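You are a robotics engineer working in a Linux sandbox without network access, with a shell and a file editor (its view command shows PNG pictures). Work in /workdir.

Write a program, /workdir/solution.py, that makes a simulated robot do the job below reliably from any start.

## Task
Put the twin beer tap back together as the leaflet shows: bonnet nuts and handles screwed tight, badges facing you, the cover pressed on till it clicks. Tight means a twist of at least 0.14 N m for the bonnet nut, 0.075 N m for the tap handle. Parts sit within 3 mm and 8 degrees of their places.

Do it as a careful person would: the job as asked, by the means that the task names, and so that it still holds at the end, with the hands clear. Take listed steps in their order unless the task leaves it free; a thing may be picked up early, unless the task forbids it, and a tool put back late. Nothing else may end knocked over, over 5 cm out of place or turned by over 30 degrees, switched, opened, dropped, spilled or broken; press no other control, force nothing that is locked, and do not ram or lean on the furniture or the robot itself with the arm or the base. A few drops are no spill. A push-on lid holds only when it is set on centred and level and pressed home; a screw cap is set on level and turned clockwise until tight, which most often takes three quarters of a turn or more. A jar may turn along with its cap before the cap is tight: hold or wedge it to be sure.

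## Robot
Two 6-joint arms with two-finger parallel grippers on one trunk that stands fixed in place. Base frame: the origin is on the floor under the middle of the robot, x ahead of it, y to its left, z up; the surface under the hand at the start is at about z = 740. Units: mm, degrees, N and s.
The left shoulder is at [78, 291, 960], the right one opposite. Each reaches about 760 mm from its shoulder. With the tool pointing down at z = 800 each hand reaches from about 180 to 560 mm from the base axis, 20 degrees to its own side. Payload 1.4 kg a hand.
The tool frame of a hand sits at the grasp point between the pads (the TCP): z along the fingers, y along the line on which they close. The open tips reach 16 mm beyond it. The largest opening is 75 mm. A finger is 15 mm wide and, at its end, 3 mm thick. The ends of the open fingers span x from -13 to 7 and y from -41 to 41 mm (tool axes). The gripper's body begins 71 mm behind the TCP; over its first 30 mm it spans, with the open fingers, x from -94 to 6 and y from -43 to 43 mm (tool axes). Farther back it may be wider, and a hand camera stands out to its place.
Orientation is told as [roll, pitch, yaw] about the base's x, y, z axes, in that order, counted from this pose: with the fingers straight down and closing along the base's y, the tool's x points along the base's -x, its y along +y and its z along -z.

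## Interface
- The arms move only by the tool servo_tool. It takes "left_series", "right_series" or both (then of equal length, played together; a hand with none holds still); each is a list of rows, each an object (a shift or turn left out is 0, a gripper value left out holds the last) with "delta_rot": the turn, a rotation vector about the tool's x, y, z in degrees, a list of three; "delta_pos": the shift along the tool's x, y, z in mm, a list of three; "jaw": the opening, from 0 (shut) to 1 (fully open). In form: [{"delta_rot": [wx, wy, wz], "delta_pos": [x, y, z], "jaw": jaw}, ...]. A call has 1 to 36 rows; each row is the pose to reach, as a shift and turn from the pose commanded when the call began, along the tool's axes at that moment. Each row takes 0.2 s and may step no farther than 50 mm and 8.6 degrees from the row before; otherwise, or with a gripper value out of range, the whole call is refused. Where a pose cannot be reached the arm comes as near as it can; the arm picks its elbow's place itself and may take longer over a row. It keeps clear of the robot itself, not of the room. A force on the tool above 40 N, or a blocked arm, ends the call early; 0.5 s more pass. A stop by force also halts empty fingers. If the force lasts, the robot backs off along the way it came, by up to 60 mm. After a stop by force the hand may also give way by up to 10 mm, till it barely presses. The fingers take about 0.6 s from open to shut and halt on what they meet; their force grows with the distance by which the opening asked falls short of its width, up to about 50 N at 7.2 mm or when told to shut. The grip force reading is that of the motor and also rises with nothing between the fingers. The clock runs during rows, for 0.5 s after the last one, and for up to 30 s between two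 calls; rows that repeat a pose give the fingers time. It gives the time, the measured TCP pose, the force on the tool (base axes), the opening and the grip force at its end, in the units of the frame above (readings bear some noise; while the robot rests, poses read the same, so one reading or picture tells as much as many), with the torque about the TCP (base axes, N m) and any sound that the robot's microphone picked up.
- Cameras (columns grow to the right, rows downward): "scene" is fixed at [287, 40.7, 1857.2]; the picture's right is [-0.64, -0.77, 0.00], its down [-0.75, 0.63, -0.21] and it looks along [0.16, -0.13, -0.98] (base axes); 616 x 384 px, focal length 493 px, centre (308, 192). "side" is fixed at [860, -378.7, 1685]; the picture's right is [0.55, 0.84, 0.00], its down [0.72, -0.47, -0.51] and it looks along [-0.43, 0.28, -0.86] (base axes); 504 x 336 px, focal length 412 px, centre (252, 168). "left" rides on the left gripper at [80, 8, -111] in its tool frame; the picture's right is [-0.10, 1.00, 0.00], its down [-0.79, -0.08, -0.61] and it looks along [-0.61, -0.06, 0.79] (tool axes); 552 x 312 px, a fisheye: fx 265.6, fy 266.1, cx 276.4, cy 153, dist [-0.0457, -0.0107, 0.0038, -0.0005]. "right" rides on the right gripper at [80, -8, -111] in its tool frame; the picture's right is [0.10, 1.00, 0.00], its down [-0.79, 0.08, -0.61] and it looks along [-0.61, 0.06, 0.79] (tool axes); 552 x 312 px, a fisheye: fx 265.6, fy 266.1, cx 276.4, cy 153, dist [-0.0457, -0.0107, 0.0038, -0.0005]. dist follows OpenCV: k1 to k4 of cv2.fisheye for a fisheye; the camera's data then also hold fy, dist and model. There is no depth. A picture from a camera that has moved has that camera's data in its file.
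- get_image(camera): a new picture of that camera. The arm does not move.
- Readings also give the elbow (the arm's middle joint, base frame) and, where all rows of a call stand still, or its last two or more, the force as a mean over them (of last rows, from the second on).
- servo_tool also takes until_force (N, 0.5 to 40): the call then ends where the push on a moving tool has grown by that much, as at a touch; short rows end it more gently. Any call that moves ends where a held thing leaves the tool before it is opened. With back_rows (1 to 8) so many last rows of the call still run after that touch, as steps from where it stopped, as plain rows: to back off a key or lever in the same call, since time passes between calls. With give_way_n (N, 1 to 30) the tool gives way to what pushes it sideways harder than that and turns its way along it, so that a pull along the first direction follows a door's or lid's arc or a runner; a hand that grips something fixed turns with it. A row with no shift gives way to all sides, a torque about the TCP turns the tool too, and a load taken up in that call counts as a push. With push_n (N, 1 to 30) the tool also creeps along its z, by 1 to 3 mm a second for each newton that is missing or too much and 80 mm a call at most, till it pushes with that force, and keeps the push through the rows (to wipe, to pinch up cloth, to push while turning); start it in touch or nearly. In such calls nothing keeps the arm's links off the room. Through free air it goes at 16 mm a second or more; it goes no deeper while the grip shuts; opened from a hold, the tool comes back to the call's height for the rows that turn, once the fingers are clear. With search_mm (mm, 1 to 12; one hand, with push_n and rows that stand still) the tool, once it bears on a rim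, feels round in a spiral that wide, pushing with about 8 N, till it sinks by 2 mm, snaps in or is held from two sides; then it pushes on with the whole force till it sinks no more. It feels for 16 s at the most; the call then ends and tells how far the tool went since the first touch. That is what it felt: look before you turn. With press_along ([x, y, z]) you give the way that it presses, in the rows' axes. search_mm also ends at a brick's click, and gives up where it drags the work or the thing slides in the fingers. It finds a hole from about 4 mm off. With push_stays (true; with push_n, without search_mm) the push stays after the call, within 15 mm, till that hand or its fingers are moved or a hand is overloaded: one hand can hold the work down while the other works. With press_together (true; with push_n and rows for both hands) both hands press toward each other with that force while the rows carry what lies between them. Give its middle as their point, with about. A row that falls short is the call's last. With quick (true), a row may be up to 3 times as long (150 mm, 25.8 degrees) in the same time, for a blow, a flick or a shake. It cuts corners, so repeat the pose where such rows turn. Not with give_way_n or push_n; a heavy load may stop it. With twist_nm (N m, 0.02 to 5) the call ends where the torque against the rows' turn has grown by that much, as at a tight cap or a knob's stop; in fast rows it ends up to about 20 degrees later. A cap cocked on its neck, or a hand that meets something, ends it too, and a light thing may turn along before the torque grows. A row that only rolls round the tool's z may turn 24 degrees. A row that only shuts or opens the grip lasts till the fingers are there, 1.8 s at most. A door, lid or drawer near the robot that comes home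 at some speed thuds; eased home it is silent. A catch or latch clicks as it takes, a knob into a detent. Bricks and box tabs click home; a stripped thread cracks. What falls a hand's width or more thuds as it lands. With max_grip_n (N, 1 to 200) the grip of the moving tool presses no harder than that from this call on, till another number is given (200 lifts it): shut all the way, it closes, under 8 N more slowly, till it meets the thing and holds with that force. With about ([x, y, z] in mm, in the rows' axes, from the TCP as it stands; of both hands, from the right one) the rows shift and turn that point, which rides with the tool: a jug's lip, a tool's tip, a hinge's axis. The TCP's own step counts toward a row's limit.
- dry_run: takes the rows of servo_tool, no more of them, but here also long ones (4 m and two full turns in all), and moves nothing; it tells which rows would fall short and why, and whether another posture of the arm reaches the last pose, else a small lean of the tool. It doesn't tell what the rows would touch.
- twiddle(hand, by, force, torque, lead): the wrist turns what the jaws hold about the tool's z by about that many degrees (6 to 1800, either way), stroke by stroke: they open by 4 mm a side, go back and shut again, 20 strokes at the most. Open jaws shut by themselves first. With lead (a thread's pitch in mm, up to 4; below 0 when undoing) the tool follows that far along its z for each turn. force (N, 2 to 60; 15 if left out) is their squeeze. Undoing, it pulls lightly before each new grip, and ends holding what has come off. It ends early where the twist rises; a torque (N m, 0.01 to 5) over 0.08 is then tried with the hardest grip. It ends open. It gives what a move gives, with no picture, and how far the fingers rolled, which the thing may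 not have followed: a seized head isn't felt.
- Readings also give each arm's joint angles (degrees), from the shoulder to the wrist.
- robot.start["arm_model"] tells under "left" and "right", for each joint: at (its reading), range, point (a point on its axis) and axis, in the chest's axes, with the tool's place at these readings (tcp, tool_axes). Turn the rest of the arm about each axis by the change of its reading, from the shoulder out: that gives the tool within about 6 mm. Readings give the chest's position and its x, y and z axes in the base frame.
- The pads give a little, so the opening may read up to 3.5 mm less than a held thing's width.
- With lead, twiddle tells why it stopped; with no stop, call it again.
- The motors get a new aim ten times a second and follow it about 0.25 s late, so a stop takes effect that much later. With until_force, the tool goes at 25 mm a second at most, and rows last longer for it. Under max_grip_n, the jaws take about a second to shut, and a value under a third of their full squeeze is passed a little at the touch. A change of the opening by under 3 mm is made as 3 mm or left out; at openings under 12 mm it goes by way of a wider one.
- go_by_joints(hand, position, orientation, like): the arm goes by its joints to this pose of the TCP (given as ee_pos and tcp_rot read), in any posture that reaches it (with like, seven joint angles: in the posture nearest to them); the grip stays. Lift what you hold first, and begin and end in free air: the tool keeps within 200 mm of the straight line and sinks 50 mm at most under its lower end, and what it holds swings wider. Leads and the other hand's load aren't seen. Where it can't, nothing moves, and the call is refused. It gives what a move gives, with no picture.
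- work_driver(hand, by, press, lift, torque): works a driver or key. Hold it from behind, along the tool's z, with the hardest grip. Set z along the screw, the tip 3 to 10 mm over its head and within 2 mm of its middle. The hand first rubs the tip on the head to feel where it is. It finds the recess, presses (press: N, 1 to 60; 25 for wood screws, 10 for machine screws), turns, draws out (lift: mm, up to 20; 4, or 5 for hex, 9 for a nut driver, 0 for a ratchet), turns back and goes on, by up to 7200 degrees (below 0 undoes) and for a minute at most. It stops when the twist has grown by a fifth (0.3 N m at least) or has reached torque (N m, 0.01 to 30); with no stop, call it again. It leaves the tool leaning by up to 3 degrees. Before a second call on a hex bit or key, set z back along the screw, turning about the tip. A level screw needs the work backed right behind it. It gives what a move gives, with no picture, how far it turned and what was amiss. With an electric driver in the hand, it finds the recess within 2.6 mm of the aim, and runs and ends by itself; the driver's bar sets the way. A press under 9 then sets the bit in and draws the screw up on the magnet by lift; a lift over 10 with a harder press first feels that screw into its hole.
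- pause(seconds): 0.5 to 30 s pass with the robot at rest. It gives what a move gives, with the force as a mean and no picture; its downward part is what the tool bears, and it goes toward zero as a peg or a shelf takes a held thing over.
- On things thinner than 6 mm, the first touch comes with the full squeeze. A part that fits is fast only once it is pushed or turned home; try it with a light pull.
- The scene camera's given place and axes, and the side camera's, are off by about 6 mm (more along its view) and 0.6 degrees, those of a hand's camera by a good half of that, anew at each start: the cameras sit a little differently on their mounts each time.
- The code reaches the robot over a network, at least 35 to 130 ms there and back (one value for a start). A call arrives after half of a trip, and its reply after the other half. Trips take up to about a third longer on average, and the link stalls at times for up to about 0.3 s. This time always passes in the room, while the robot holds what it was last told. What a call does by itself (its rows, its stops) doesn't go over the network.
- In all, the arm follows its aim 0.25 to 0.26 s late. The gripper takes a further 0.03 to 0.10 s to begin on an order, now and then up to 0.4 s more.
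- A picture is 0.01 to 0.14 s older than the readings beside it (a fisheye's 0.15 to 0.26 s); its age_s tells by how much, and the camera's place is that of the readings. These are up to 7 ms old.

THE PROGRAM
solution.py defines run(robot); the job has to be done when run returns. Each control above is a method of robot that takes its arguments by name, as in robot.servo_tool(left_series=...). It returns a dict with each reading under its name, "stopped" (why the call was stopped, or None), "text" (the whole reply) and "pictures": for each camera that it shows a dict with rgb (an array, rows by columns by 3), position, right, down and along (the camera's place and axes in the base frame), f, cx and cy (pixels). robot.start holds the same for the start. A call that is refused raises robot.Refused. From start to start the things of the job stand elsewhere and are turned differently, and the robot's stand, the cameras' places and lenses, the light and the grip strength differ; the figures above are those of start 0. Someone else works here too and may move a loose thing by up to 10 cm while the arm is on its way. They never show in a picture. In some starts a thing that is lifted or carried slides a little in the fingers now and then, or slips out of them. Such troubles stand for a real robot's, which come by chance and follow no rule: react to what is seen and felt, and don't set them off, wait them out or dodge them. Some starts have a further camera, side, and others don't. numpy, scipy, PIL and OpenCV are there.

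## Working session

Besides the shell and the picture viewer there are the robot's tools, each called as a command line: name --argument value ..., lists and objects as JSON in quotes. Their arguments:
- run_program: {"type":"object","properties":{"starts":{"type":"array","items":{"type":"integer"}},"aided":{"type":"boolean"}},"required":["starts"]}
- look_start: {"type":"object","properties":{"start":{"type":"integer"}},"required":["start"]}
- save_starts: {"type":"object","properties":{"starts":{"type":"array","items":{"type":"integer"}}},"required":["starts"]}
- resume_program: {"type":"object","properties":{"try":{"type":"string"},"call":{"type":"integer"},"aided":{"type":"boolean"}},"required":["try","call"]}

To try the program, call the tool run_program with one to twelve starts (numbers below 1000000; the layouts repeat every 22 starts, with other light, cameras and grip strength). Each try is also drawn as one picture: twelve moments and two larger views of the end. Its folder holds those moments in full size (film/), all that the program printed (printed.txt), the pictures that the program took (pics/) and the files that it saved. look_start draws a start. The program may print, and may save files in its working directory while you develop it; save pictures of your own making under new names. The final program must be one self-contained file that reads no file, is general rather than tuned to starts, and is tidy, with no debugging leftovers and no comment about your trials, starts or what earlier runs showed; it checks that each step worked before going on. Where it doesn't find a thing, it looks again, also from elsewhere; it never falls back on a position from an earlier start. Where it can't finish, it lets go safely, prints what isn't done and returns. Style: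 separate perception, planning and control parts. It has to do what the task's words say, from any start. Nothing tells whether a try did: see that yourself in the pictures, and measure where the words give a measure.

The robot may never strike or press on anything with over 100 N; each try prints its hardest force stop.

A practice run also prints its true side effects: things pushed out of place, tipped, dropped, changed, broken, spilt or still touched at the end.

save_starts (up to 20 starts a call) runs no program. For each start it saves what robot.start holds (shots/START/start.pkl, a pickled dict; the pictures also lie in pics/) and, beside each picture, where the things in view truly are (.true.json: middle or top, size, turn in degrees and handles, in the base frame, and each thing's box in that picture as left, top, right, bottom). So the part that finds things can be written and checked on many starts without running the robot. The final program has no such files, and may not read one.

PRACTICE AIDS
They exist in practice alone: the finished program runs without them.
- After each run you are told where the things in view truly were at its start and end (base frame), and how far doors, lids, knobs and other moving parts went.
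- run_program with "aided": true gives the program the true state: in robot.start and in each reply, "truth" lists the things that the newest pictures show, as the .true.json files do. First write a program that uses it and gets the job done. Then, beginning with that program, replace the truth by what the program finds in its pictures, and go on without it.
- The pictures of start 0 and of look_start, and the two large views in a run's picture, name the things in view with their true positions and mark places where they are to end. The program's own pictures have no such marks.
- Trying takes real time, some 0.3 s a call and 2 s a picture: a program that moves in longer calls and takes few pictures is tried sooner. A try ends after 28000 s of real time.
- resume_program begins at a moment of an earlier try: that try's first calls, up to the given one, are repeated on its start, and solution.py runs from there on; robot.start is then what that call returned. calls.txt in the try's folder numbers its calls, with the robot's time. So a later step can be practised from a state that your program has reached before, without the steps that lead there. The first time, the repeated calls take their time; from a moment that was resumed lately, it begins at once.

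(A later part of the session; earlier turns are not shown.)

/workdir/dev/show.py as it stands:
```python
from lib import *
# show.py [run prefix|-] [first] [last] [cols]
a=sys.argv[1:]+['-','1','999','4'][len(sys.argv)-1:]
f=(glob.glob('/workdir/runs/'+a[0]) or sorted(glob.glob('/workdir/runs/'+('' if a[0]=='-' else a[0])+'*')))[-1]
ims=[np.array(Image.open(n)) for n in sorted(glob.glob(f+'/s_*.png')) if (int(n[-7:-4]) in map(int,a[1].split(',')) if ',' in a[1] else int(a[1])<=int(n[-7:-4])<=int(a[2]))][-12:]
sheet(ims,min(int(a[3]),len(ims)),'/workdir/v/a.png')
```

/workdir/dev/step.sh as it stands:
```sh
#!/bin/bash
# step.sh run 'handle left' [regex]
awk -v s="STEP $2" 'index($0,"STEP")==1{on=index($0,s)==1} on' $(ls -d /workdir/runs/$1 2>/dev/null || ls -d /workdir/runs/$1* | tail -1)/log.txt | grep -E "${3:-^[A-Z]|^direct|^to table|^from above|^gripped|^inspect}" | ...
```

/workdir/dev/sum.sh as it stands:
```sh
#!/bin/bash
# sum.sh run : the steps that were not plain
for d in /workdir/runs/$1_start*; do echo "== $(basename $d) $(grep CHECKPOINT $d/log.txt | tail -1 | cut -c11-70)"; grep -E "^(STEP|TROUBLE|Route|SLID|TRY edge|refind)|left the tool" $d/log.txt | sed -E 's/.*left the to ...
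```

run_program --starts '[62,54,67,84,76,64,65,66]'

```text
start 62: the program ran to its end; ended at 1548 s after 835 calls; force stops 0; side effects: none; picture: runs/076_start62/film.png
truly, at the start (base frame, mm): seat ring middle [364.0, 112.0, 746.0], turned -4.0 degrees; ball lever middle [540.0, 143.0, 788.0], turned -82.0 degrees; friction ring middle [490.0, 10.0, 750.0], turned -169.0 degrees; beer badge middle [551.0, 69.0, 783.0], turned -82.0 degrees; seat ring middle [443.0, -195.0, 746.0], turned 146.0 degrees; ball lever middle [471.0, -399.0, 788.0], turned -61.0 degrees; friction ring middle [570.0, -217.0, 750.0], turned 154.0 degrees; water badge middle [435.0, -333.0, 783.0], turned -61.0 degrees; bonnet nut middle [429.0, -128.0, 757.0], turned -6.0 degrees; tap handle middle [393.0, 341.0, 751.0], turned 108.0 degrees; bonnet nut middle [393.0, -371.0, 767.0], turned 133.0 degrees; tap handle middle [479.0, -282.0, 750.0], turned 68.0 degrees; manifold cover middle [292.0, -123.0, 747.0], turned -56.0 degrees; parts board middle [500.0, 138.0, 759.0], turned -82.0 degrees; parts board middle [436.0, -418.0, 759.0], turned -61.0 degrees
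truly, at the end (base frame, mm): ball lever middle [456.0, -91.0, 855.0], turned -90.0 degrees; friction ring middle [457.0, -91.0, 858.0], turned 168.0 degrees; beer badge middle [532.0, -91.0, 861.0], turned -89.0 degrees; seat ring middle [457.0, -230.0, 839.0], turned 118.0 degrees; ball lever middle [457.0, -230.0, 855.0], turned -90.0 degrees; friction ring middle [458.0, -230.0, 858.0], turned -135.0 degrees; water badge middle [532.0, -230.0, 861.0], turned -91.0 degrees; bonnet nut middle [457.0, -90.0, 849.0], turned -27.0 degrees; tap handle middle [456.0, -91.0, 922.0], turned -127.0 degrees; bonnet nut middle [457.0, -230.0, 849.0], turned 132.0 degrees; tap handle middle [457.0, -230.0, 922.0], turned -88.0 degrees; manifold cover middle [532.0, -160.0, 843.0], turned -96.0 degrees; parts board middle [436.0, -418.0, 759.0], turned -61.0 degrees; parts board middle [500.0, 138.0, 759.0], turned -82.0 degrees

start 54: the program ran to its end; ended at 1648 s after 863 calls; force stops 0; side effects: none; picture: runs/076_start54/film.png
truly, at the start (base frame, mm): seat ring middle [511.0, 61.0, 749.0], turned 62.0 degrees; ball lever middle [626.0, 319.0, 788.0], turned -76.0 degrees; friction ring middle [413.0, 117.0, 744.0], turned 10.0 degrees; beer badge middle [644.0, 246.0, 783.0], turned -76.0 degrees; seat ring middle [459.0, 12.0, 746.0], turned -42.0 degrees; ball lever middle [440.0, -207.0, 788.0], turned -101.0 degrees; friction ring middle [680.0, -336.0, 744.0], turned -27.0 degrees; water badge middle [454.0, -134.0, 783.0], turned -101.0 degrees; bonnet nut middle [320.0, 362.0, 757.0], turned 176.0 degrees; tap handle middle [565.0, 324.0, 761.0], turned 149.0 degrees; bonnet nut middle [518.0, -439.0, 757.0], turned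 35.0 degrees; tap handle middle [423.0, -35.0, 751.0], turned -108.0 degrees; manifold cover middle [282.0, 79.0, 747.0], turned -115.0 degrees; parts board middle [401.0, -200.0, 759.0], turned -101.0 degrees; parts board middle [587.0, 309.0, 759.0], turned -76.0 degrees
truly, at the end (base frame, mm): seat ring middle [507.0, -30.0, 839.0], turned 1.0 degrees; ball lever middle [506.0, 110.0, 855.0], turned -92.0 degrees; friction ring middle [507.0, 111.0, 858.0], turned -5.0 degrees; beer badge middle [582.0, 109.0, 861.0], turned -90.0 degrees; seat ring middle [507.0, 110.0, 839.0], turned -32.0 degrees; ball lever middle [506.0, -30.0, 855.0], turned -91.0 degrees; friction ring middle [506.0, -30.0, 858.0], turned -13.0 degrees; water badge middle [582.0, -30.0, 861.0], turned -91.0 degrees; bonnet nut middle [507.0, 110.0, 849.0], turned 106.0 degrees; tap handle middle [506.0, 110.0, 922.0], turned -146.0 degrees; bonnet nut middle [507.0, -30.0, 849.0], turned 79.0 degrees; tap handle middle [506.0, -30.0, 922.0], turned -50.0 degrees; manifold cover middle [582.0, 40.0, 843.0], turned -55.0 degrees; parts board middle [401.0, -200.0, 759.0], turned -101.0 degrees; parts board middle [587.0, 309.0, 759.0], turned -76.0 degrees

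start 67: the program ran to its end; ended at 1576 s after 852 calls; force stops 0; side effects: none; picture: runs/076_start67/film.png
truly, at the start (base frame, mm): seat ring middle [370.0, -96.0, 746.0], turned 100.0 degrees; ball lever middle [509.0, 276.0, 788.0], turned -90.0 degrees; friction ring middle [570.0, 47.0, 750.0], turned -111.0 degrees; beer badge middle [509.0, 201.0, 783.0], turned -90.0 degrees; seat ring middle [390.0, -431.0, 746.0], turned -55.0 degrees; ball lever middle [448.0, -271.0, 788.0], turned -97.0 degrees; friction ring middle [481.0, -337.0, 751.0], turned 155.0 degrees; water badge middle [457.0, -197.0, 783.0], turned -97.0 degrees; bonnet nut middle [315.0, 61.0, 757.0], turned -160.0 degrees; tap handle middle [382.0, 6.0, 751.0], turned 96.0 degrees; bonnet nut middle [408.0, -184.0, 767.0], turned 87.0 degrees; tap handle middle [587.0, -322.0, 751.0], turned -73.0 degrees; manifold cover middle [241.0, 0.0, 747.0], turned 32.0 degrees; parts board middle [469.0, 276.0, 759.0], turned -90.0 degrees; parts board middle [408.0, -266.0, 759.0], turned -97.0 degrees
truly, at the end (base frame, mm): ball lever middle [456.0, 60.0, 855.0], turned -92.0 degrees; friction ring middle [456.0, -80.0, 858.0], turned -92.0 degrees; beer badge middle [531.0, 60.0, 861.0], turned -88.0 degrees; ball lever middle [457.0, -80.0, 855.0], turned -92.0 degrees; friction ring middle [457.0, 59.0, 858.0], turned -164.0 degrees; water badge middle [532.0, -80.0, 861.0], turned -91.0 degrees; bonnet nut middle [457.0, 60.0, 849.0], turned -135.0 degrees; tap handle middle [456.0, 60.0, 922.0], turned -114.0 degrees; bonnet nut middle [457.0, -80.0, 849.0], turned 70.0 degrees; tap handle middle [457.0, -80.0, 922.0], turned -155.0 degrees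; manifold cover middle [532.0, -10.0, 843.0], turned -29.0 degrees; parts board middle [408.0, -266.0, 759.0], turned -97.0 degrees; parts board middle [469.0, 276.0, 759.0], turned -90.0 degrees

start 84: the program ran to its end; ended at 1816 s after 960 calls; force stops 0; side effects: none; picture: runs/076_start84/film.png
truly, at the start (base frame, mm): seat ring middle [364.0, 112.0, 746.0], turned -4.0 degrees; ball lever middle [540.0, 143.0, 788.0], turned -82.0 degrees; friction ring middle [490.0, 10.0, 750.0], turned -169.0 degrees; beer badge middle [551.0, 69.0, 783.0], turned -82.0 degrees; seat ring middle [443.0, -195.0, 746.0], turned 146.0 degrees; ball lever middle [471.0, -399.0, 788.0], turned -61.0 degrees; friction ring middle [570.0, -217.0, 750.0], turned 154.0 degrees; water badge middle [435.0, -333.0, 783.0], turned -61.0 degrees; bonnet nut middle [429.0, -128.0, 757.0], turned -6.0 degrees; tap handle middle [393.0, 341.0, 751.0], turned 108.0 degrees; bonnet nut middle [393.0, -371.0, 767.0], turned 133.0 degrees; tap handle middle [479.0, -282.0, 750.0], turned 68.0 degrees; manifold cover middle [292.0, -123.0, 747.0], turned -56.0 degrees; parts board middle [500.0, 138.0, 759.0], turned -82.0 degrees; parts board middle [436.0, -418.0, 759.0], turned -61.0 degrees
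truly, at the end (base frame, mm): ball lever middle [457.0, -90.0, 855.0], turned -91.0 degrees; friction ring middle [457.0, -91.0, 858.0], turned 166.0 degrees; beer badge middle [532.0, -91.0, 861.0], turned -89.0 degrees; seat ring middle [457.0, -230.0, 839.0], turned 120.0 degrees; ball lever middle [457.0, -230.0, 855.0], turned -91.0 degrees; friction ring middle [457.0, -230.0, 858.0], turned -137.0 degrees; water badge middle [532.0, -230.0, 861.0], turned -91.0 degrees; bonnet nut middle [457.0, -90.0, 849.0], turned -40.0 degrees; tap handle middle [457.0, -90.0, 922.0], turned -125.0 degrees; bonnet nut middle [457.0, -230.0, 849.0], turned 133.0 degrees; tap handle middle [457.0, -230.0, 922.0], turned -86.0 degrees; manifold cover middle [532.0, -160.0, 843.0], turned -91.0 degrees; parts board middle [436.0, -418.0, 759.0], turned -61.0 degrees; parts board middle [500.0, 138.0, 759.0], turned -82.0 degrees

start 76: the program ran to its end; ended at 1491 s after 792 calls; force stops 0; side effects: none; picture: runs/076_start76/film.png
truly, at the start (base frame, mm): seat ring middle [511.0, 61.0, 749.0], turned 62.0 degrees; ball lever middle [626.0, 319.0, 788.0], turned -76.0 degrees; friction ring middle [413.0, 117.0, 744.0], turned 10.0 degrees; beer badge middle [644.0, 246.0, 783.0], turned -76.0 degrees; seat ring middle [459.0, 12.0, 746.0], turned -42.0 degrees; ball lever middle [440.0, -208.0, 788.0], turned -101.0 degrees; friction ring middle [680.0, -336.0, 744.0], turned -27.0 degrees; water badge middle [454.0, -134.0, 783.0], turned -101.0 degrees; bonnet nut middle [320.0, 362.0, 757.0], turned 176.0 degrees; tap handle middle [565.0, 324.0, 761.0], turned 149.0 degrees; bonnet nut middle [518.0, -439.0, 757.0], turned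 35.0 degrees; tap handle middle [423.0, -35.0, 751.0], turned -108.0 degrees; manifold cover middle [282.0, 79.0, 747.0], turned -115.0 degrees; parts board middle [401.0, -200.0, 759.0], turned -101.0 degrees; parts board middle [587.0, 309.0, 759.0], turned -76.0 degrees
truly, at the end (base frame, mm): seat ring middle [507.0, -30.0, 839.0], turned -30.0 degrees; ball lever middle [506.0, 110.0, 855.0], turned -91.0 degrees; friction ring middle [506.0, 110.0, 858.0], turned 9.0 degrees; beer badge middle [583.0, 109.0, 861.0], turned -89.0 degrees; seat ring middle [507.0, 110.0, 839.0], turned -30.0 degrees; ball lever middle [507.0, -31.0, 855.0], turned -91.0 degrees; friction ring middle [506.0, -30.0, 858.0], turned -1.0 degrees; water badge middle [583.0, -30.0, 861.0], turned -90.0 degrees; bonnet nut middle [507.0, 110.0, 849.0], turned 105.0 degrees; tap handle middle [506.0, 110.0, 922.0], turned -142.0 degrees; bonnet nut middle [507.0, -30.0, 849.0], turned 84.0 degrees; tap handle middle [507.0, -31.0, 922.0], turned -19.0 degrees; manifold cover middle [582.0, 40.0, 843.0], turned -55.0 degrees; parts board middle [401.0, -200.0, 759.0], turned -101.0 degrees; parts board middle [587.0, 309.0, 759.0], turned -76.0 degrees

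start 64: the program ran to its end; ended at 1297 s after 721 calls; force stops 0; side effects: none; picture: runs/076_start64/film.png
truly, at the start (base frame, mm): seat ring middle [479.0, 88.0, 746.0], turned 164.0 degrees; ball lever middle [557.0, 244.0, 788.0], turned -87.0 degrees; friction ring middle [419.0, 54.0, 744.0], turned 58.0 degrees; beer badge middle [561.0, 169.0, 783.0], turned -87.0 degrees; seat ring middle [444.0, -159.0, 746.0], turned -66.0 degrees; ball lever middle [475.0, -373.0, 788.0], turned -112.0 degrees; friction ring middle [352.0, -414.0, 754.0], turned 173.0 degrees; water badge middle [503.0, -303.0, 783.0], turned -112.0 degrees; bonnet nut middle [294.0, -37.0, 757.0], turned -41.0 degrees; tap handle middle [528.0, 377.0, 757.0], turned 18.0 degrees; bonnet nut middle [478.0, -263.0, 767.0], turned -101.0 degrees; tap handle middle [326.0, -502.0, 751.0], turned -159.0 degrees; manifold cover middle [424.0, -45.0, 747.0], turned -63.0 degrees; parts board middle [438.0, -358.0, 759.0], turned -112.0 degrees; parts board middle [517.0, 241.0, 759.0], turned -87.0 degrees
truly, at the end (base frame, mm): ball lever middle [456.0, 10.0, 855.0], turned -91.0 degrees; beer badge middle [532.0, 9.0, 861.0], turned -89.0 degrees; seat ring middle [457.0, -130.0, 839.0], turned -120.0 degrees; ball lever middle [457.0, -130.0, 855.0], turned -92.0 degrees; friction ring middle [457.0, -131.0, 858.0], turned -140.0 degrees; water badge middle [532.0, -130.0, 861.0], turned -91.0 degrees; bonnet nut middle [457.0, 10.0, 849.0], turned -12.0 degrees; tap handle middle [456.0, 10.0, 922.0], turned 68.0 degrees; bonnet nut middle [457.0, -130.0, 849.0], turned -59.0 degrees; tap handle middle [457.0, -130.0, 922.0], turned -166.0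 degrees; manifold cover middle [532.0, -60.0, 843.0], turned -74.0 degrees; parts board middle [438.0, -358.0, 759.0], turned -112.0 degrees; parts board middle [517.0, 241.0, 759.0], turned -87.0 degrees

start 65: the program ran to its end; ended at 1580 s after 878 calls; force stops 0; side effects: none; picture: runs/076_start65/film.png
truly, at the start (base frame, mm): seat ring middle [564.0, 27.0, 746.0], turned 13.0 degrees; ball lever middle [487.0, 155.0, 788.0], turned -90.0 degrees; friction ring middle [405.0, 298.0, 744.0], turned 40.0 degrees; beer badge middle [487.0, 80.0, 783.0], turned -90.0 degrees; seat ring middle [311.0, -83.0, 746.0], turned -125.0 degrees; ball lever middle [459.0, -357.0, 788.0], turned -90.0 degrees; friction ring middle [620.0, -469.0, 744.0], turned -53.0 degrees; water badge middle [458.0, -282.0, 783.0], turned -90.0 degrees; bonnet nut middle [276.0, 304.0, 757.0], turned -163.0 degrees; tap handle middle [323.0, 88.0, 751.0], turned -88.0 degrees; bonnet nut middle [493.0, -451.0, 767.0], turned 1.0 degrees; tap handle middle [466.0, -551.0, 751.0], turned -152.0 degrees; manifold cover middle [614.0, 181.0, 747.0], turned -69.0 degrees; parts board middle [419.0, -357.0, 759.0], turned -90.0 degrees; parts board middle [447.0, 155.0, 759.0], turned -90.0 degrees
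truly, at the end (base frame, mm): ball lever middle [457.0, -40.0, 855.0], turned -91.0 degrees; friction ring middle [458.0, -40.0, 858.0], turned -14.0 degrees; beer badge middle [532.0, -40.0, 861.0], turned -90.0 degrees; ball lever middle [458.0, -181.0, 855.0], turned -91.0 degrees; water badge middle [532.0, -180.0, 861.0], turned -91.0 degrees; bonnet nut middle [457.0, -40.0, 849.0], turned 70.0 degrees; tap handle middle [457.0, -40.0, 922.0], turned 175.0 degrees; bonnet nut middle [457.0, -180.0, 849.0], turned 38.0 degrees; tap handle middle [458.0, -181.0, 922.0], turned -158.0 degrees; manifold cover middle [532.0, -110.0, 843.0], turned -28.0 degrees; parts board middle [419.0, -357.0, 759.0], turned -90.0 degrees; parts board middle [447.0, 155.0, 759.0], turned -90.0 degrees

start 66: the program ran to its end; ended at 1506 s after 848 calls; force stops 0; side effects: none; picture: runs/076_start66/film.png
truly, at the start (base frame, mm): seat ring middle [669.0, 201.0, 746.0], turned -77.0 degrees; ball lever middle [547.0, 189.0, 788.0], turned -85.0 degrees; friction ring middle [512.0, -75.0, 744.0], turned -126.0 degrees; beer badge middle [553.0, 114.0, 783.0], turned -85.0 degrees; seat ring middle [540.0, -192.0, 749.0], turned 3.0 degrees; ball lever middle [542.0, -339.0, 788.0], turned -89.0 degrees; friction ring middle [329.0, -373.0, 744.0], turned -37.0 degrees; water badge middle [540.0, -264.0, 783.0], turned -89.0 degrees; bonnet nut middle [431.0, -10.0, 757.0], turned -172.0 degrees; tap handle middle [456.0, 322.0, 755.0], turned 47.0 degrees; bonnet nut middle [366.0, -233.0, 757.0], turned 152.0 degrees; tap handle middle [508.0, -372.0, 761.0], turned 179.0 degrees; manifold cover middle [438.0, -75.0, 747.0], turned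 -50.0 degrees; parts board middle [507.0, 186.0, 759.0], turned -85.0 degrees; parts board middle [502.0, -340.0, 759.0], turned -89.0 degrees
truly, at the end (base frame, mm): seat ring middle [507.0, 10.0, 839.0], turned -91.0 degrees; ball lever middle [506.0, 10.0, 855.0], turned -92.0 degrees; beer badge middle [582.0, 9.0, 861.0], turned -89.0 degrees; seat ring middle [507.0, -130.0, 839.0], turned 90.0 degrees; ball lever middle [506.0, -131.0, 855.0], turned -92.0 degrees; friction ring middle [506.0, -130.0, 858.0], turned 26.0 degrees; water badge middle [582.0, -130.0, 861.0], turned -90.0 degrees; bonnet nut middle [507.0, 10.0, 849.0], turned -165.0 degrees; tap handle middle [506.0, 10.0, 922.0], turned 159.0 degrees; bonnet nut middle [507.0, -130.0, 849.0], turned 154.0 degrees; tap handle middle [506.0, -131.0, 922.0], turned -141.0 degrees; manifold cover middle [582.0, -60.0, 843.0], turned -61.0 degrees; parts board middle [502.0, -340.0, 759.0], turned -89.0 degrees; parts board middle [507.0, 186.0, 759.0], turned -85.0 degrees
```

```bash
cd /workdir; dev/sum.sh 076 700
```

```text
== 076_start54  0 call 862 real 1208 cpu 251 rss 451
seat ring left: seat drag 3.18 right 44 44 [-71 21 9] 90 | seat fit 1 left 30 30 [-123 -28 6] 1 | e | e | 
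seat ring right: seat drag 3.23 left 51 51 [-71 16 9] 89 | seat rest 4.59 left 36 35 [-80 5 9] 90 | seat fit 2.12 left 20 70 [-253 2 9] 90 | e | 
handle right: hand rest 2 left 25 20 [-159 -75 11] 87 | hand fit 0.62 left 8 80 [-252 4 10] 88 | e | 
== 076_start62  0 call 834 real 1144 cpu 225 rss 457
friction ring left: fric rest 3.88 left 23 20 [-42 170 10] 91 | fric fit 2.1 left 15 80 [-220 190 10] 91 | e | 
friction ring right: fric drag 7.11 right 21 14 [38 -57 10] 0 | fric drag 4.09 right 24 24 [54 -99 10] 89 | fric rest 4.1 right 15 15 [51 -108 4] 0 | fric fit 0.69 right 10 10 [-247 159 4] 0 | e | 
handle right: hand rest 3.05 right 12 10 [-52 -122 10] 87 | hand fit 0.87 left 3 90 [-253 163 10] 87 | e | 
== 076_start64  0 call 720 real 959 cpu 157 rss 455
== 076_start65  0 call 877 real 1168 cpu 206 rss 455
handle left: hand fit 1.05 right 7 80 [-210 198 11] 87 | DROP | !the handle slipped out of the fingers | hand fit 1.17 right 7 80 [-211 195 11] 87 | e | 
badge left: badg fit 1.38 left 36 36 [-45 190 44] 0 | e | refind [0.67 0.64] | !the badge sits askew | badg fit 1.44 right 24 28 [3 70 121] 6 | e | e | refind [0.66 0.62] | !the badge sits askew | badg fit 2.04 right 40 41 [3 70 121] 5 | e | e | refind [0.65 0.6] | 
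badge right: badg fit 1.15 right 22 22 [-74 -172 44] 0 | e | e | e | refind [0.75 0.72] | 
== 076_start66  0 call 847 real 1151 cpu 211 rss 457
seat ring right: seat rest 4.93 right 1 0 [-43 -132 9] 91 | seat fit 2.38 left 29 60 [-280 43 9] 91 | e | 
friction ring left: fric drag 2.6 right 51 51 [-70 -15 4] 0 | fric fit 1.15 left 30 30 [-120 -17 4] 1 | e | 
badge right: badg fit 1.19 right 28 28 [-42 -204 44] 0 | e | refind [0.71 0.67] | !the badge sits askew | badg fit 1.8 right 47 44 [-4 -70 121] 7 | e | refind [0.72 0.69] | 
== 076_start67  0 call 851 real 1128 cpu 214 rss 451
friction ring left: fric drag 6.19 left 51 43 [38 56 10] 0 | fric fit 1.26 right 4 50 [-52 -327 13] 47 | e | 
friction ring right: fric drag 6.57 left 50 50 [49 82 10] 90 | fric drag 5.76 left 44 44 [71 63 10] 90 | fric rest 4.86 left 45 45 [75 76 4] 0 | fric fit 0.87 right 11 10 [-265 -3 4] 1 | !the friction ring is no longer where it was | fric fit 0.84 right 21 20 [-196 -45 4] 1 | e | 
badge right: badg fit 1.14 right 28 28 [-75 -186 44] 0 | e | refind [0.69 0.64] | !the badge sits askew | badg fit 1.64 right 43 41 [-3 -70 120] 6 | e | refind [0.68 0.58] | 
== 076_start76  0 call 791 real 1099 cpu 205 rss 454
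seat ring right: seat drag 3.19 left 52 52 [-71 21 9] 89 | seat fit 2.35 left 50 50 [-75 21 6] 0 | e | 
handle right: hand rest 1.98 left 25 20 [-159 -75 11] 87 | hand fit 0.59 left 7 80 [-259 16 10] 87 | e | 
== 076_start84  0 call 959 real 1372 cpu 270 rss 454
cover left: cove fit 0.93 right 20 20 [-240 37 7] 0 | !the cover is no longer where it was | cove fit 0.84 right 20 20 [-216 127 7] 0 | e | 
seat ring right: seat fit 2.62 left 50 50 [-90 -35 6] 0 | e | S | e | e | e | e | e | e | e | e | e | e | e | e | e | !the seat ring does not go into its place | seat fit 0.64 right 10 10 [-169 245 6] 0 | e | 
friction ring left: fric rest 3.79 left 32 30 [-42 170 10] 89 | fric fit 2.09 left 13 80 [-219 188 10] 89 | e | 
friction ring right: fric drag 8.31 right 21 14 [38 -57 10] 0 | fric drag 4.25 right 22 22 [51 -101 10] 90 | fric fit 1.54 right 20 20 [57 -116 4] 0 | e | 
handle right: hand rest 3.05 right 13 10 [-51 -121 10] 88 | hand fit 0.89 left 3 90 [-256 161 11] 87 | e | e | 
```

```bash
cd /workdir && dev/step.sh 076_start65 'badge left' '^(T |TROUBLE|Route|refind|SLID)' 100; dev/step.sh 076_start84 'seat ring right' '^(T |TRY|TROUBLE|SLID|slide|gripped)' 100 | head -24
```

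```text
Route badg fit 1.38 ('left',36,36) [-45.0,190.0,44.0] 0
T 130 - fit 0.73 off [-45.3,119.6,-76.5] tilt 1 F [-4,0,2]
T 131 - fit 0.78 off [-45.2,119.5,-76.6] tilt 1 F [-5,3,1]
T 132 H fit 0.72 off [-45.0,120.3,-34.2] tilt 0 F [1,-1,-2]
T 133 H fit 0.71 off [-2.7,-0.1,36.8] tilt 0 F [-7,3,-1]
T 134 H fit 0.70 off [0.1,-0.8,19.7] tilt 0 F [1,1,1]
T 135 H fit 0.76 off [0.2,-0.8,7.2] tilt 1 F [-5,3,-2]
T 136 H fit 0.76 off [0.3,-0.8,0.6] tilt 0 F [5,-1,4]
T 137 - fit 0.75 off [-0.1,-1.0,0.7] tilt 1 F [6,-3,0]
refind [0.67,0.64]
T 138 - fit 0.67 off [-0.3,0.1,0.9] tilt 6 F [2,-1,1]
TROUBLE badge left the badge sits askew
Route badg fit 1.44 ('right',24,28) [3.0,70.0,121.0] 6
T 139 - fit 0.74 off [-0.4,0.0,0.8] tilt 2 F [-2,-1,0]
T 140 - fit 0.76 off [-0.2,-0.2,0.7] tilt 2 F [5,2,1]
T 141 H fit 0.74 off [-0.1,-0.2,45.1] tilt 2 F [-6,-2,-2]
T 142 H fit 0.72 off [-3.5,0.0,28.3] tilt 1 F [6,2,1]
T 143 H fit 0.75 off [-0.0,0.5,18.9] tilt 0 F [3,1,1]
T 144 H fit 0.75 off [4.6,1.1,16.5] tilt 1 F [4,0,8]
T 145 H fit 0.76 off [-0.6,-2.1,17.1] tilt 0 F [0,0,-1]
T 146 H fit 0.76 off [1.5,0.4,19.3] tilt 0 F [-5,-2,-1]
T 147 H fit 0.74 off [0.8,0.0,18.4] tilt 0 F [1,0,1]
T 148 H fit 0.78 off [-0.7,-0.6,7.4] tilt 1 F [4,2,1]
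T 149 H fit 0.79 off [0.1,-0.2,0.6] tilt 0 F [-4,-1,2]
T 150 - fit 0.77 off [-0.4,-0.0,1.8] tilt 1 F [9,3,0]
refind [0.66,0.62]
T 151 - fit 0.66 off [-0.2,0.1,1.3] tilt 5 F [0,1,2]
TROUBLE badge left the badge sits askew
Route badg fit 2.04 ('right',40,41) [3.0,70.0,121.0] 5
T 152 - fit 0.76 off [-0.8,-0.0,1.2] tilt 1 F [-7,-1,-1]
T 153 - fit 0.79 off [-0.8,-0.1,1.4] tilt 1 F [7,1,-1]
T 154 H fit 0.75 off [-2.3,-0.5,43.9] tilt 2 F [1,0,-2]
T 155 H fit 0.75 off [-2.7,0.3,29.5] tilt 0 F [4,1,-1]
T 156 H fit 0.74 off [-0.1,-0.1,20.1] tilt 0 F [2,0,0]
T 157 H fit 0.74 off [4.2,4.0,17.7] tilt 2 F [3,-1,6]
T 158 H fit 0.76 off [1.2,-1.0,17.6] tilt 0 F [5,1,3]
T 159 H fit 0.75 off [1.2,0.1,17.7] tilt 0 F [4,0,2]
T 160 H fit 0.74 off [0.2,-0.2,17.8] tilt 0 F [7,1,1]
T 161 H fit 0.74 off [-2.0,-0.2,8.6] tilt 1 F [-1,-1,-1]
T 162 H fit 0.77 off [-1.2,-0.2,1.6] tilt 0 F [-3,-1,3]
T 163 - fit 0.78 off [-2.0,-0.2,3.0] tilt 1 F [4,1,-1]
refind [0.65,0.6]
T 164 - fit 0.65 off [-0.3,0.1,1.2] tilt 6 F [7,4,2]
T 18 - fit 0.78 off [-14.9,34.9,-93.3] tilt 1 F [-3,4,2]
T 19 - fit 0.66 off [-14.6,34.8,-93.4] tilt 1 F [-4,4,1]
gripped 16.6 17.8
slide? 1 42.39 78.0 46.04 76.04 [-6.23,0.01,-5.39,0.04,3.12,1.14]
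T 20 H fit 0.54 off [-13.9,34.6,-50.2] tilt 2 F [-1,0,-4]
slide? 1 48.83 77.36 56.35 76.43 [1.56,-0.03,-1.22,0.61,6.44,1.57]
T 21 H fit 0.63 off [1.9,2.0,21.2] tilt 0 F [1,0,1]
TRY edge seat ring 0 0
slide? 1 48.19 77.29 45.17 77.91 [11.95,0.06,7.71,-0.09,4.33,-0.09]
T 22 H fit 0.62 off [0.4,-0.7,9.1] tilt 8 F [-1,2,-1]
slide? 1 38.23 62.64 46.8 62.05 [0.93,0.07,-0.45,0.72,7.07,2.11]
SLID
T 23 H fit 0.75 off [-1.0,0.8,3.8] tilt 7 F [-4,7,3]
slide? 1 44.89 61.86 20.15 29.96 [-6.4,0.2,-2.58,-0.42,0.92,-0.39]
T 24 H fit 0.73 off [-0.4,-0.2,3.7] tilt 1 F [-5,8,3]
TRY edge seat ring 0 0
slide? 1 53.84 76.22 53.8 76.25 [0.25,-0.1,-0.45,0.1,-0.5,-0.43]
T 25 H fit 0.71 off [-1.8,-0.3,7.7] tilt 8 F [4,-6,-2]
slide? 1 52.39 76.22 52.7 76.27 [-0.35,-0.07,0.42,0.08,-0.19,-0.6]
T 26 H fit 0.69 off [-0.3,-0.5,10.7] tilt 8 F [2,-2,-1]
slide? 1 41.12 59.79 17.57 27.91 [-5.94,0.3,-2.15,-0.44,0.42,-0.15]
T 27 H fit 0.69 off [0.1,0.1,3.8] tilt 0 F [-6,8,4]
slide? 1 42.68 61.76 18.7 29.94 [-6.25,0.27,-2.61,-0.5,1.2,-0.47]
T 28 H fit 0.69 off [0.1,-0.1,3.8] tilt 0 F [-7,7,4]
```

```bash
cd /workdir && grep -h -A1 "^refind" runs/06[3-9]*/log.txt | grep "badge" | sed -E 's/.*tilt ([0-9]+) F.*true (\S+) t([0-9]+) e-t (.*)/est \1 true \3/' | grep "^est" | sort | uniq -c; grep -h -A1 "^refind" runs/07*/log.txt | grep "badge" | sed -E 's/.*tilt ([0-9]+) F.*/est \1/' | sort | uniq -c;  grep -n "def check_hold" -B2 -A42 src/d_survey.py; grep -n "def refind" -A22 src/d_survey.py; rm -f v/a.png; dev/py show.py 076_start84 19,20,21,22,23,24,27,28 0 4
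```

```text
      1 est 0 true 0
     12 est 1 true 0
      2 est 1 true 3
     23 est 2 true 0
      5 est 3 true 0
      2 est 4 true 0
      1 est 4 true 4
      1 est 5 true 3
      1 est 5 true 4
      1 est 6 true 4
      1 est 0
      8 est 1
     23 est 2
     12 est 3
      9 est 4
      2 est 5
      5 est 6
      1 est 7
384-        return fit
385-
386:    def check_hold(self, picture, fresh):
387-        """Fits the held part to a picture, and gives the fit.
388-
389-        Every picture shows it alike, so one counts only if the grip is fresh or the part has clearly slid.
390-        How large the part looks depends a little on what lies behind it, and so tells nothing of a slide.
391-        """
392-        kept = self.covariance.copy()
393-        self.loosen("part size", [0.025])
394-        firm, support = self._fit(picture, ["part"])
395-        found, whole = support.get("part", (0.0, 1.0))
396-        fit, sized = found / (whole + 1e-6), self.covariance
397-        for scale, margin in ((1, 0.05 if fresh else 0.08), (3, 0.14))[:1 + (fit < 0.45)]:
398-            self.covariance = sized.copy()
399-            self.loosen_grip(np.multiply(self.SLIDE, scale))
400-            loose, support = self._fit(picture, ["part"])
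401-            found_loose, whole_loose = support.get("part", (0.0, 1.0))
402-            dbg("slide?", scale, found, whole, found_loose, whole_loose, loose and loose[1][-7:-1] - self.state("part"))  # DBG
403-            if found_loose > max(1.1 * found + 3, max(0.47, fit + margin) * whole_loose):
404-                dbg("SLID")  # DBG
405-                self._update(*loose)
406-                return found_loose / whole_loose
407-        self.covariance = sized if fresh else kept
408-        if fresh and fit > 0.4:
409-            self._update(*firm)
410-        return fit
373:    def refind(self, guesses, pictures, others):
374-        """Follows the part anew from that (pose, deviations) guess which comes to fit the pictures best; gives the fit."""
375-        before, outcomes = (self.x, self.covariance), []
376-        for rank, (pose, deviations) in enumerate(guesses):
377-            self.x, self.covariance = (values.copy() for values in before)
378-            self.follow(self.shapes["part"], pose, deviations)
379-            fits = [self.improve(picture, ["part"], others).get("part") for picture in pictures]
380-            fit = np.mean([fit for fit in fits if fit is not None] or [0.0])
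381-            outcomes.append((fit - 0.03 * rank, self.x, self.covariance, self.part_pose))
382-        dbg("refind", [round(float(o[0]), 2) for o in outcomes])  # DBG
383-        fit, self.x, self.covariance, self.part_pose = max(outcomes, key=first)
384-        return fit
385-
386-    def check_hold(self, picture, fresh):
387-        """Fits the held part to a picture, and gives the fit.
388-
389-        Every picture shows it alike, so one counts only if the grip is fresh or the part has clearly slid.
390-        How large the part looks depends a little on what lies behind it, and so tells nothing of a slide.
391-        """
392-        kept = self.covariance.copy()
393-        self.loosen("part size", [0.025])
394-        firm, support = self._fit(picture, ["part"])
395-        found, whole = support.get("part", (0.0, 1.0))
```

View /workdir/v/a.png

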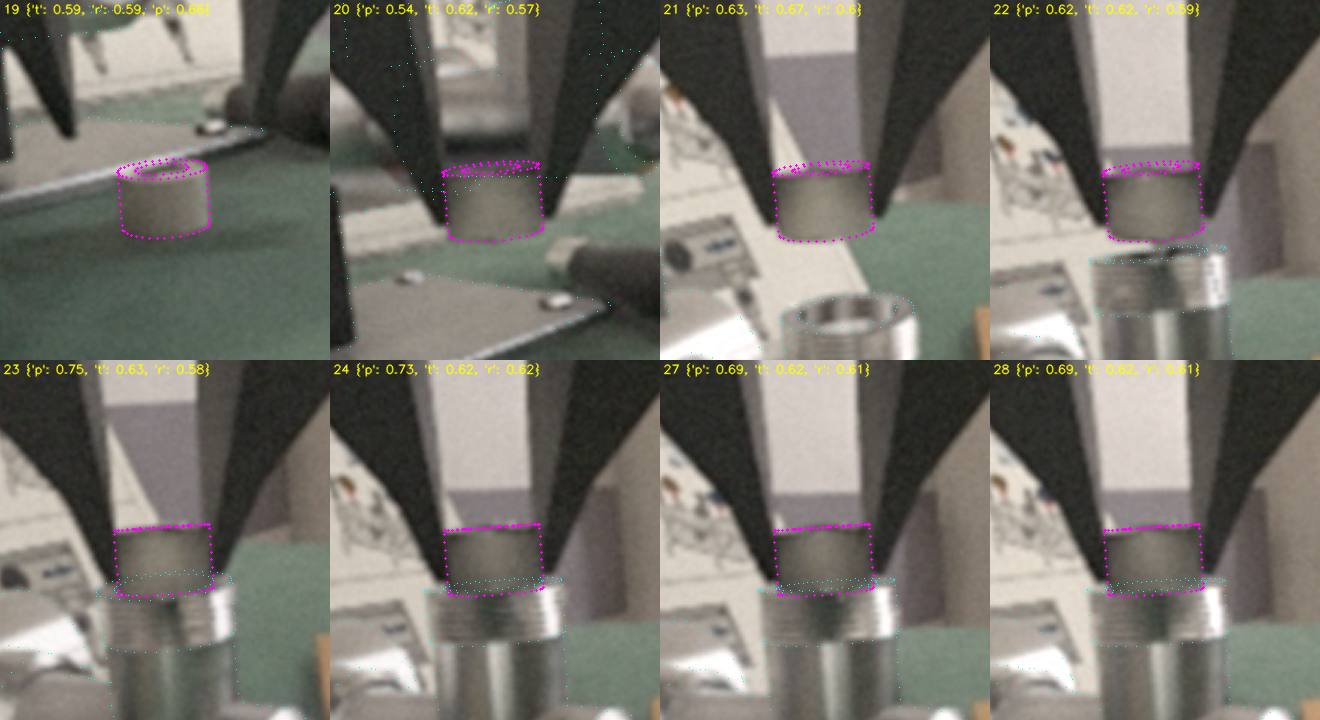

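```bash
cd /workdir && wc -l src/*.py && grep -n "fingers_on_rim" -B30 -A22 src/r_carry.py | sed -n 1,120p
```

```text
   325 src/a_geometry.py
   159 src/b_models.py
   258 src/c_fit.py
   410 src/d_survey.py
   261 src/e_parts.py
   161 src/m_paths.py
   368 src/n_grasps.py
   184 src/p_arm.py
   228 src/q_cell.py
   287 src/r_carry.py
   126 src/s_fasten.py
   169 src/t_job.py
    21 src/z_run.py
  2957 total
159-            keys.append((2, self.station(edge - 3 - share, lead - (lead + pull) * share, tilt, sway * (-1) ** k), 3 * share))
160-        for k, share in enumerate(np.linspace(1, 0, 7)):
161-            lean = tilt * max(0, 1.2 * share - 0.2)
162-            keys.append((2, self.station(edge - 4, -pull * share, lean, sway * share * (-1) ** k), 3.0))
163-        self.stroke(keys)
164-
165-    def work_down(self, height, sway=2.0, rows=24, ahead=0.0, across=0.0):
166-        """Lowers the part to this height while circling, so that it finds its way past edges."""
167-        start, keys = self.height, []
168-        for k in range(1, rows + 1):
169-            x, y, _ = circle(6)[k % 6] * sway * min(1.0, (rows - k) / 6)
170-            keys.append((1, self.station(start + (height - start) * min(1.0, 1.5 * k / rows), ahead + x, 0, across + y), 0.0))
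171-        self.stroke(keys)
172-
173-    def lift_to(self, height):
174-        self.arm.glide(self.tool_for(self.station(height)), step=3)
175-        self.survey.strained(self.arm.side, 1)
176-
177-    def pass_edge(self, edge, ahead, across):
178-        """Tries to get the part's foot past an edge at this height; tells whether it did."""
179-        tilt = ENTRY_TILTS.get(self.kind)
180-        past = edge - (2.3 if tilt else 4.0)
181-        dbg("TRY edge", self.kind.name, ahead, across)  # DBG
182-        if tilt:
183-            self.drag_in(edge, tilt, (0.4 if self.kind is SEAT_RING else 1.5) + ahead, across)
184-        else:
185-            self.hover(edge + 3, ahead, 0, across, within=1.0)
186-            self.work_down(edge - 5.5, 1.5, 18, ahead, across)
187-        if self.height > past and (self.height < edge - 0.8 or self.kind is LEVER):
188-            self.work_down(max(edge - 8, -1), 1.5, 18)
189:        fingers_on_rim = self.kind is SEAT_RING and self.height < edge - 1.2 and norm(self.aside) < 1.0
190:        return fingers_on_rim or self.height < past and norm(self.aside) < self.ASTRAY
191-
192-    @property
193-    def aside(self):
194-        """How far the part's foot is off the line on which it should come down."""
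195-        return (self.pose.p - self.station(self.height).p) * [1, 1, 0]
196-
197-    def lower(self, height, slack):
198-        """Works the part down till it is within `slack` of this height, making up for the arm's drifting off the line."""
199-        for deeper, sway in ((1, 2), (4, 3), (7, 3), (7, 4)):
200-            dbg("TRY lower", self.kind.name, height, deeper, self.drift)  # DBG
201-            self.work_down(height - deeper, sway)
202-            if self.height < height + slack or norm(self.aside) > self.ASTRAY:
203-                break
204-            self.drift = np.clip(self.drift + 0.8 * self.aside * (norm(self.aside) > 1.5), -6, 6)
205-
206-    def insert(self):
207-        """Sets the part on its seat or on the start of its thread, feeling for the way ever farther from the likely one."""
208-        kind = self.kind
209-        edge, self.at_seat = ENTRY_HEIGHTS[kind] - SEAT_HEIGHTS[kind], True
210-        for ahead, across in self.FEELING:
211-            if kind is NUT:
212-                self.hover(edge - kind.height + 7, ahead, 0, across)
```

```bash
cd /workdir && grep -n "def sits_askew" -A28 src/t_job.py; grep -n "sits_askew" src/*.py; cat dev/final.sh; sed -n 1,40p src/a_geometry.py; cat src/z_run.py
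```

```text
81:    def sits_askew(self, kind, side, fussy):
82-        pose, seat = self.survey.pose("part"), self.survey.pose("tap") @ seat_of(kind, side)
83-        most_tilt = 15 if kind is LEVER else 4.5 if kind is BADGE and fussy else 9
84-        return pose.p[2] - seat.p[2] > TOO_HIGH[kind] or angle(pose.axis, UP) > most_tilt
85-
86-    def check_seat(self, kind, side, fussy):
87-        """Makes sure that the part which was let go sits on its seat, or on the start of its thread."""
88-        cell, survey, least = self.cell, self.survey, self.SEATED_FIT[kind]
89-        fit = self.carry.look() if self.carry else 0.0
90-        if fit < least + 0.08 or kind in (NUT, BADGE) or self.sits_askew(kind, side, fussy):
91-            proper = (survey.pose("tap") @ seat_of(kind, side)).shifted(THREAD_LENGTH * UP * (kind in (NUT, HANDLE)))
92-            guesses = [(proper, [0.6, 0.6, 2, 3, 3, 3])]
93-            if norm((survey.pose("part").p - proper.p) * [1, 1, 0.4]) < 30:
94-                guesses.append((survey.pose("part"), [2, 2, 3, 6, 6, 6]))
95-            cell.parts.append(expected := Part(kind, guesses[-1][0]))
96-            try:
97-                pictures = cell.close_views(expected)
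98-            finally:
99-                cell.parts.remove(expected)
100-            fit = survey.refind(guesses, pictures, cell.clutter()) if pictures else fit
101-            pictures and (snap(pictures[-1], survey, {"part": fit}, kind), rep(self.carry or expected, cell, proper))  # DBG
102-            if kind is NUT and pictures:
103-                ring = Part(FRICTION_RING, survey.pose("tap") @ seat_of(FRICTION_RING, side))
104-                dbg("RED", colour_share(ring, pictures))  # DBG
105-                least = 0.0 if colour_share(ring, pictures) < self.RING_HIDDEN else np.inf
106-        if fit < least:
107-            raise Astray("the %s is not on its place" % kind.name)
108-        if fit >= self.SEATED_FIT[kind] and self.sits_askew(kind, side, fussy):
109-            self.askew = Part(kind, survey.pose("part"), guided=True)
src/t_job.py:81:    def sits_askew(self, kind, side, fussy):
src/t_job.py:90:        if fit < least + 0.08 or kind in (NUT, BADGE) or self.sits_askew(kind, side, fussy):
src/t_job.py:108:        if fit >= self.SEATED_FIT[kind] and self.sits_askew(kind, side, fussy):
#!/bin/bash
# tidy build -> $1 (default /tmp/final.py)
cd /workdir; cat src/[a-z]_*.py | grep -v '# DBG$' | sed '1,/[^ ]/{/^$/d}' > ${1:-/tmp/final.py}; python -m py_compile ${1:-/tmp/final.py} && wc -l ${1:-/tmp/final.py} && python dev/lint.py ${1:-/tmp/final.py}
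import itertools
import math
from contextlib import suppress
from functools import cached_property, lru_cache

import cv2
import numpy as np
from scipy.sparse.csgraph import dijkstra
from scipy.spatial import ConvexHull
from scipy.spatial.transform import Rotation

# ----------------------------------------------------------------------------
# Geometry: frames, the arms' kinematics, solids
# ----------------------------------------------------------------------------

EX, EY, UP = np.eye(3)
TOOL_DOWN = np.diag([-1.0, 1.0, -1.0])
SIDES = ("left", "right")


def first(items):
    return items[0]


def unit(v):
    v = np.asarray(v, float)
    return v / (np.linalg.norm(v, axis=-1, keepdims=True) + 1e-12)


def norm(v):
    return float(np.linalg.norm(v))


def cross(a, b):
    return np.array([a[1] * b[2] - a[2] * b[1], a[2] * b[0] - a[0] * b[2], a[0] * b[1] - a[1] * b[0]])


def rotation(vector):
    """The matrix of a rotation vector given in degrees."""
    return cv2.Rodrigues(np.radians(np.asarray(vector, float)))[0]


def run(robot):
    robot = Counted(robot)  # DBG
    job = Job(Cell(robot))
    try:
        job.cell.look_round()
        checkpoint(job, len(job.steps))  # DBG
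        job.work()
    except Exception as trouble:  # Whatever went wrong, the hands must let go and get clear.
        dbg("TROUBLE FATAL", __import__("traceback").format_exc())  # DBG
        print("Stopped: %s." % trouble)
        open_steps = [kind.name if kind is COVER else "%s %s" % (side, kind.name) for kind, side in job.steps]
        print("Not done: %s." % ", ".join(open_steps))
        with suppress(Exception):
            job.let_go(job.steps[0][1])
    for arm in job.cell.arms.values():
        try:
            job.cell.park(arm)
        except Trouble as trouble:
            print("The %s hand could not be parked: %s." % (arm.side, trouble))
```

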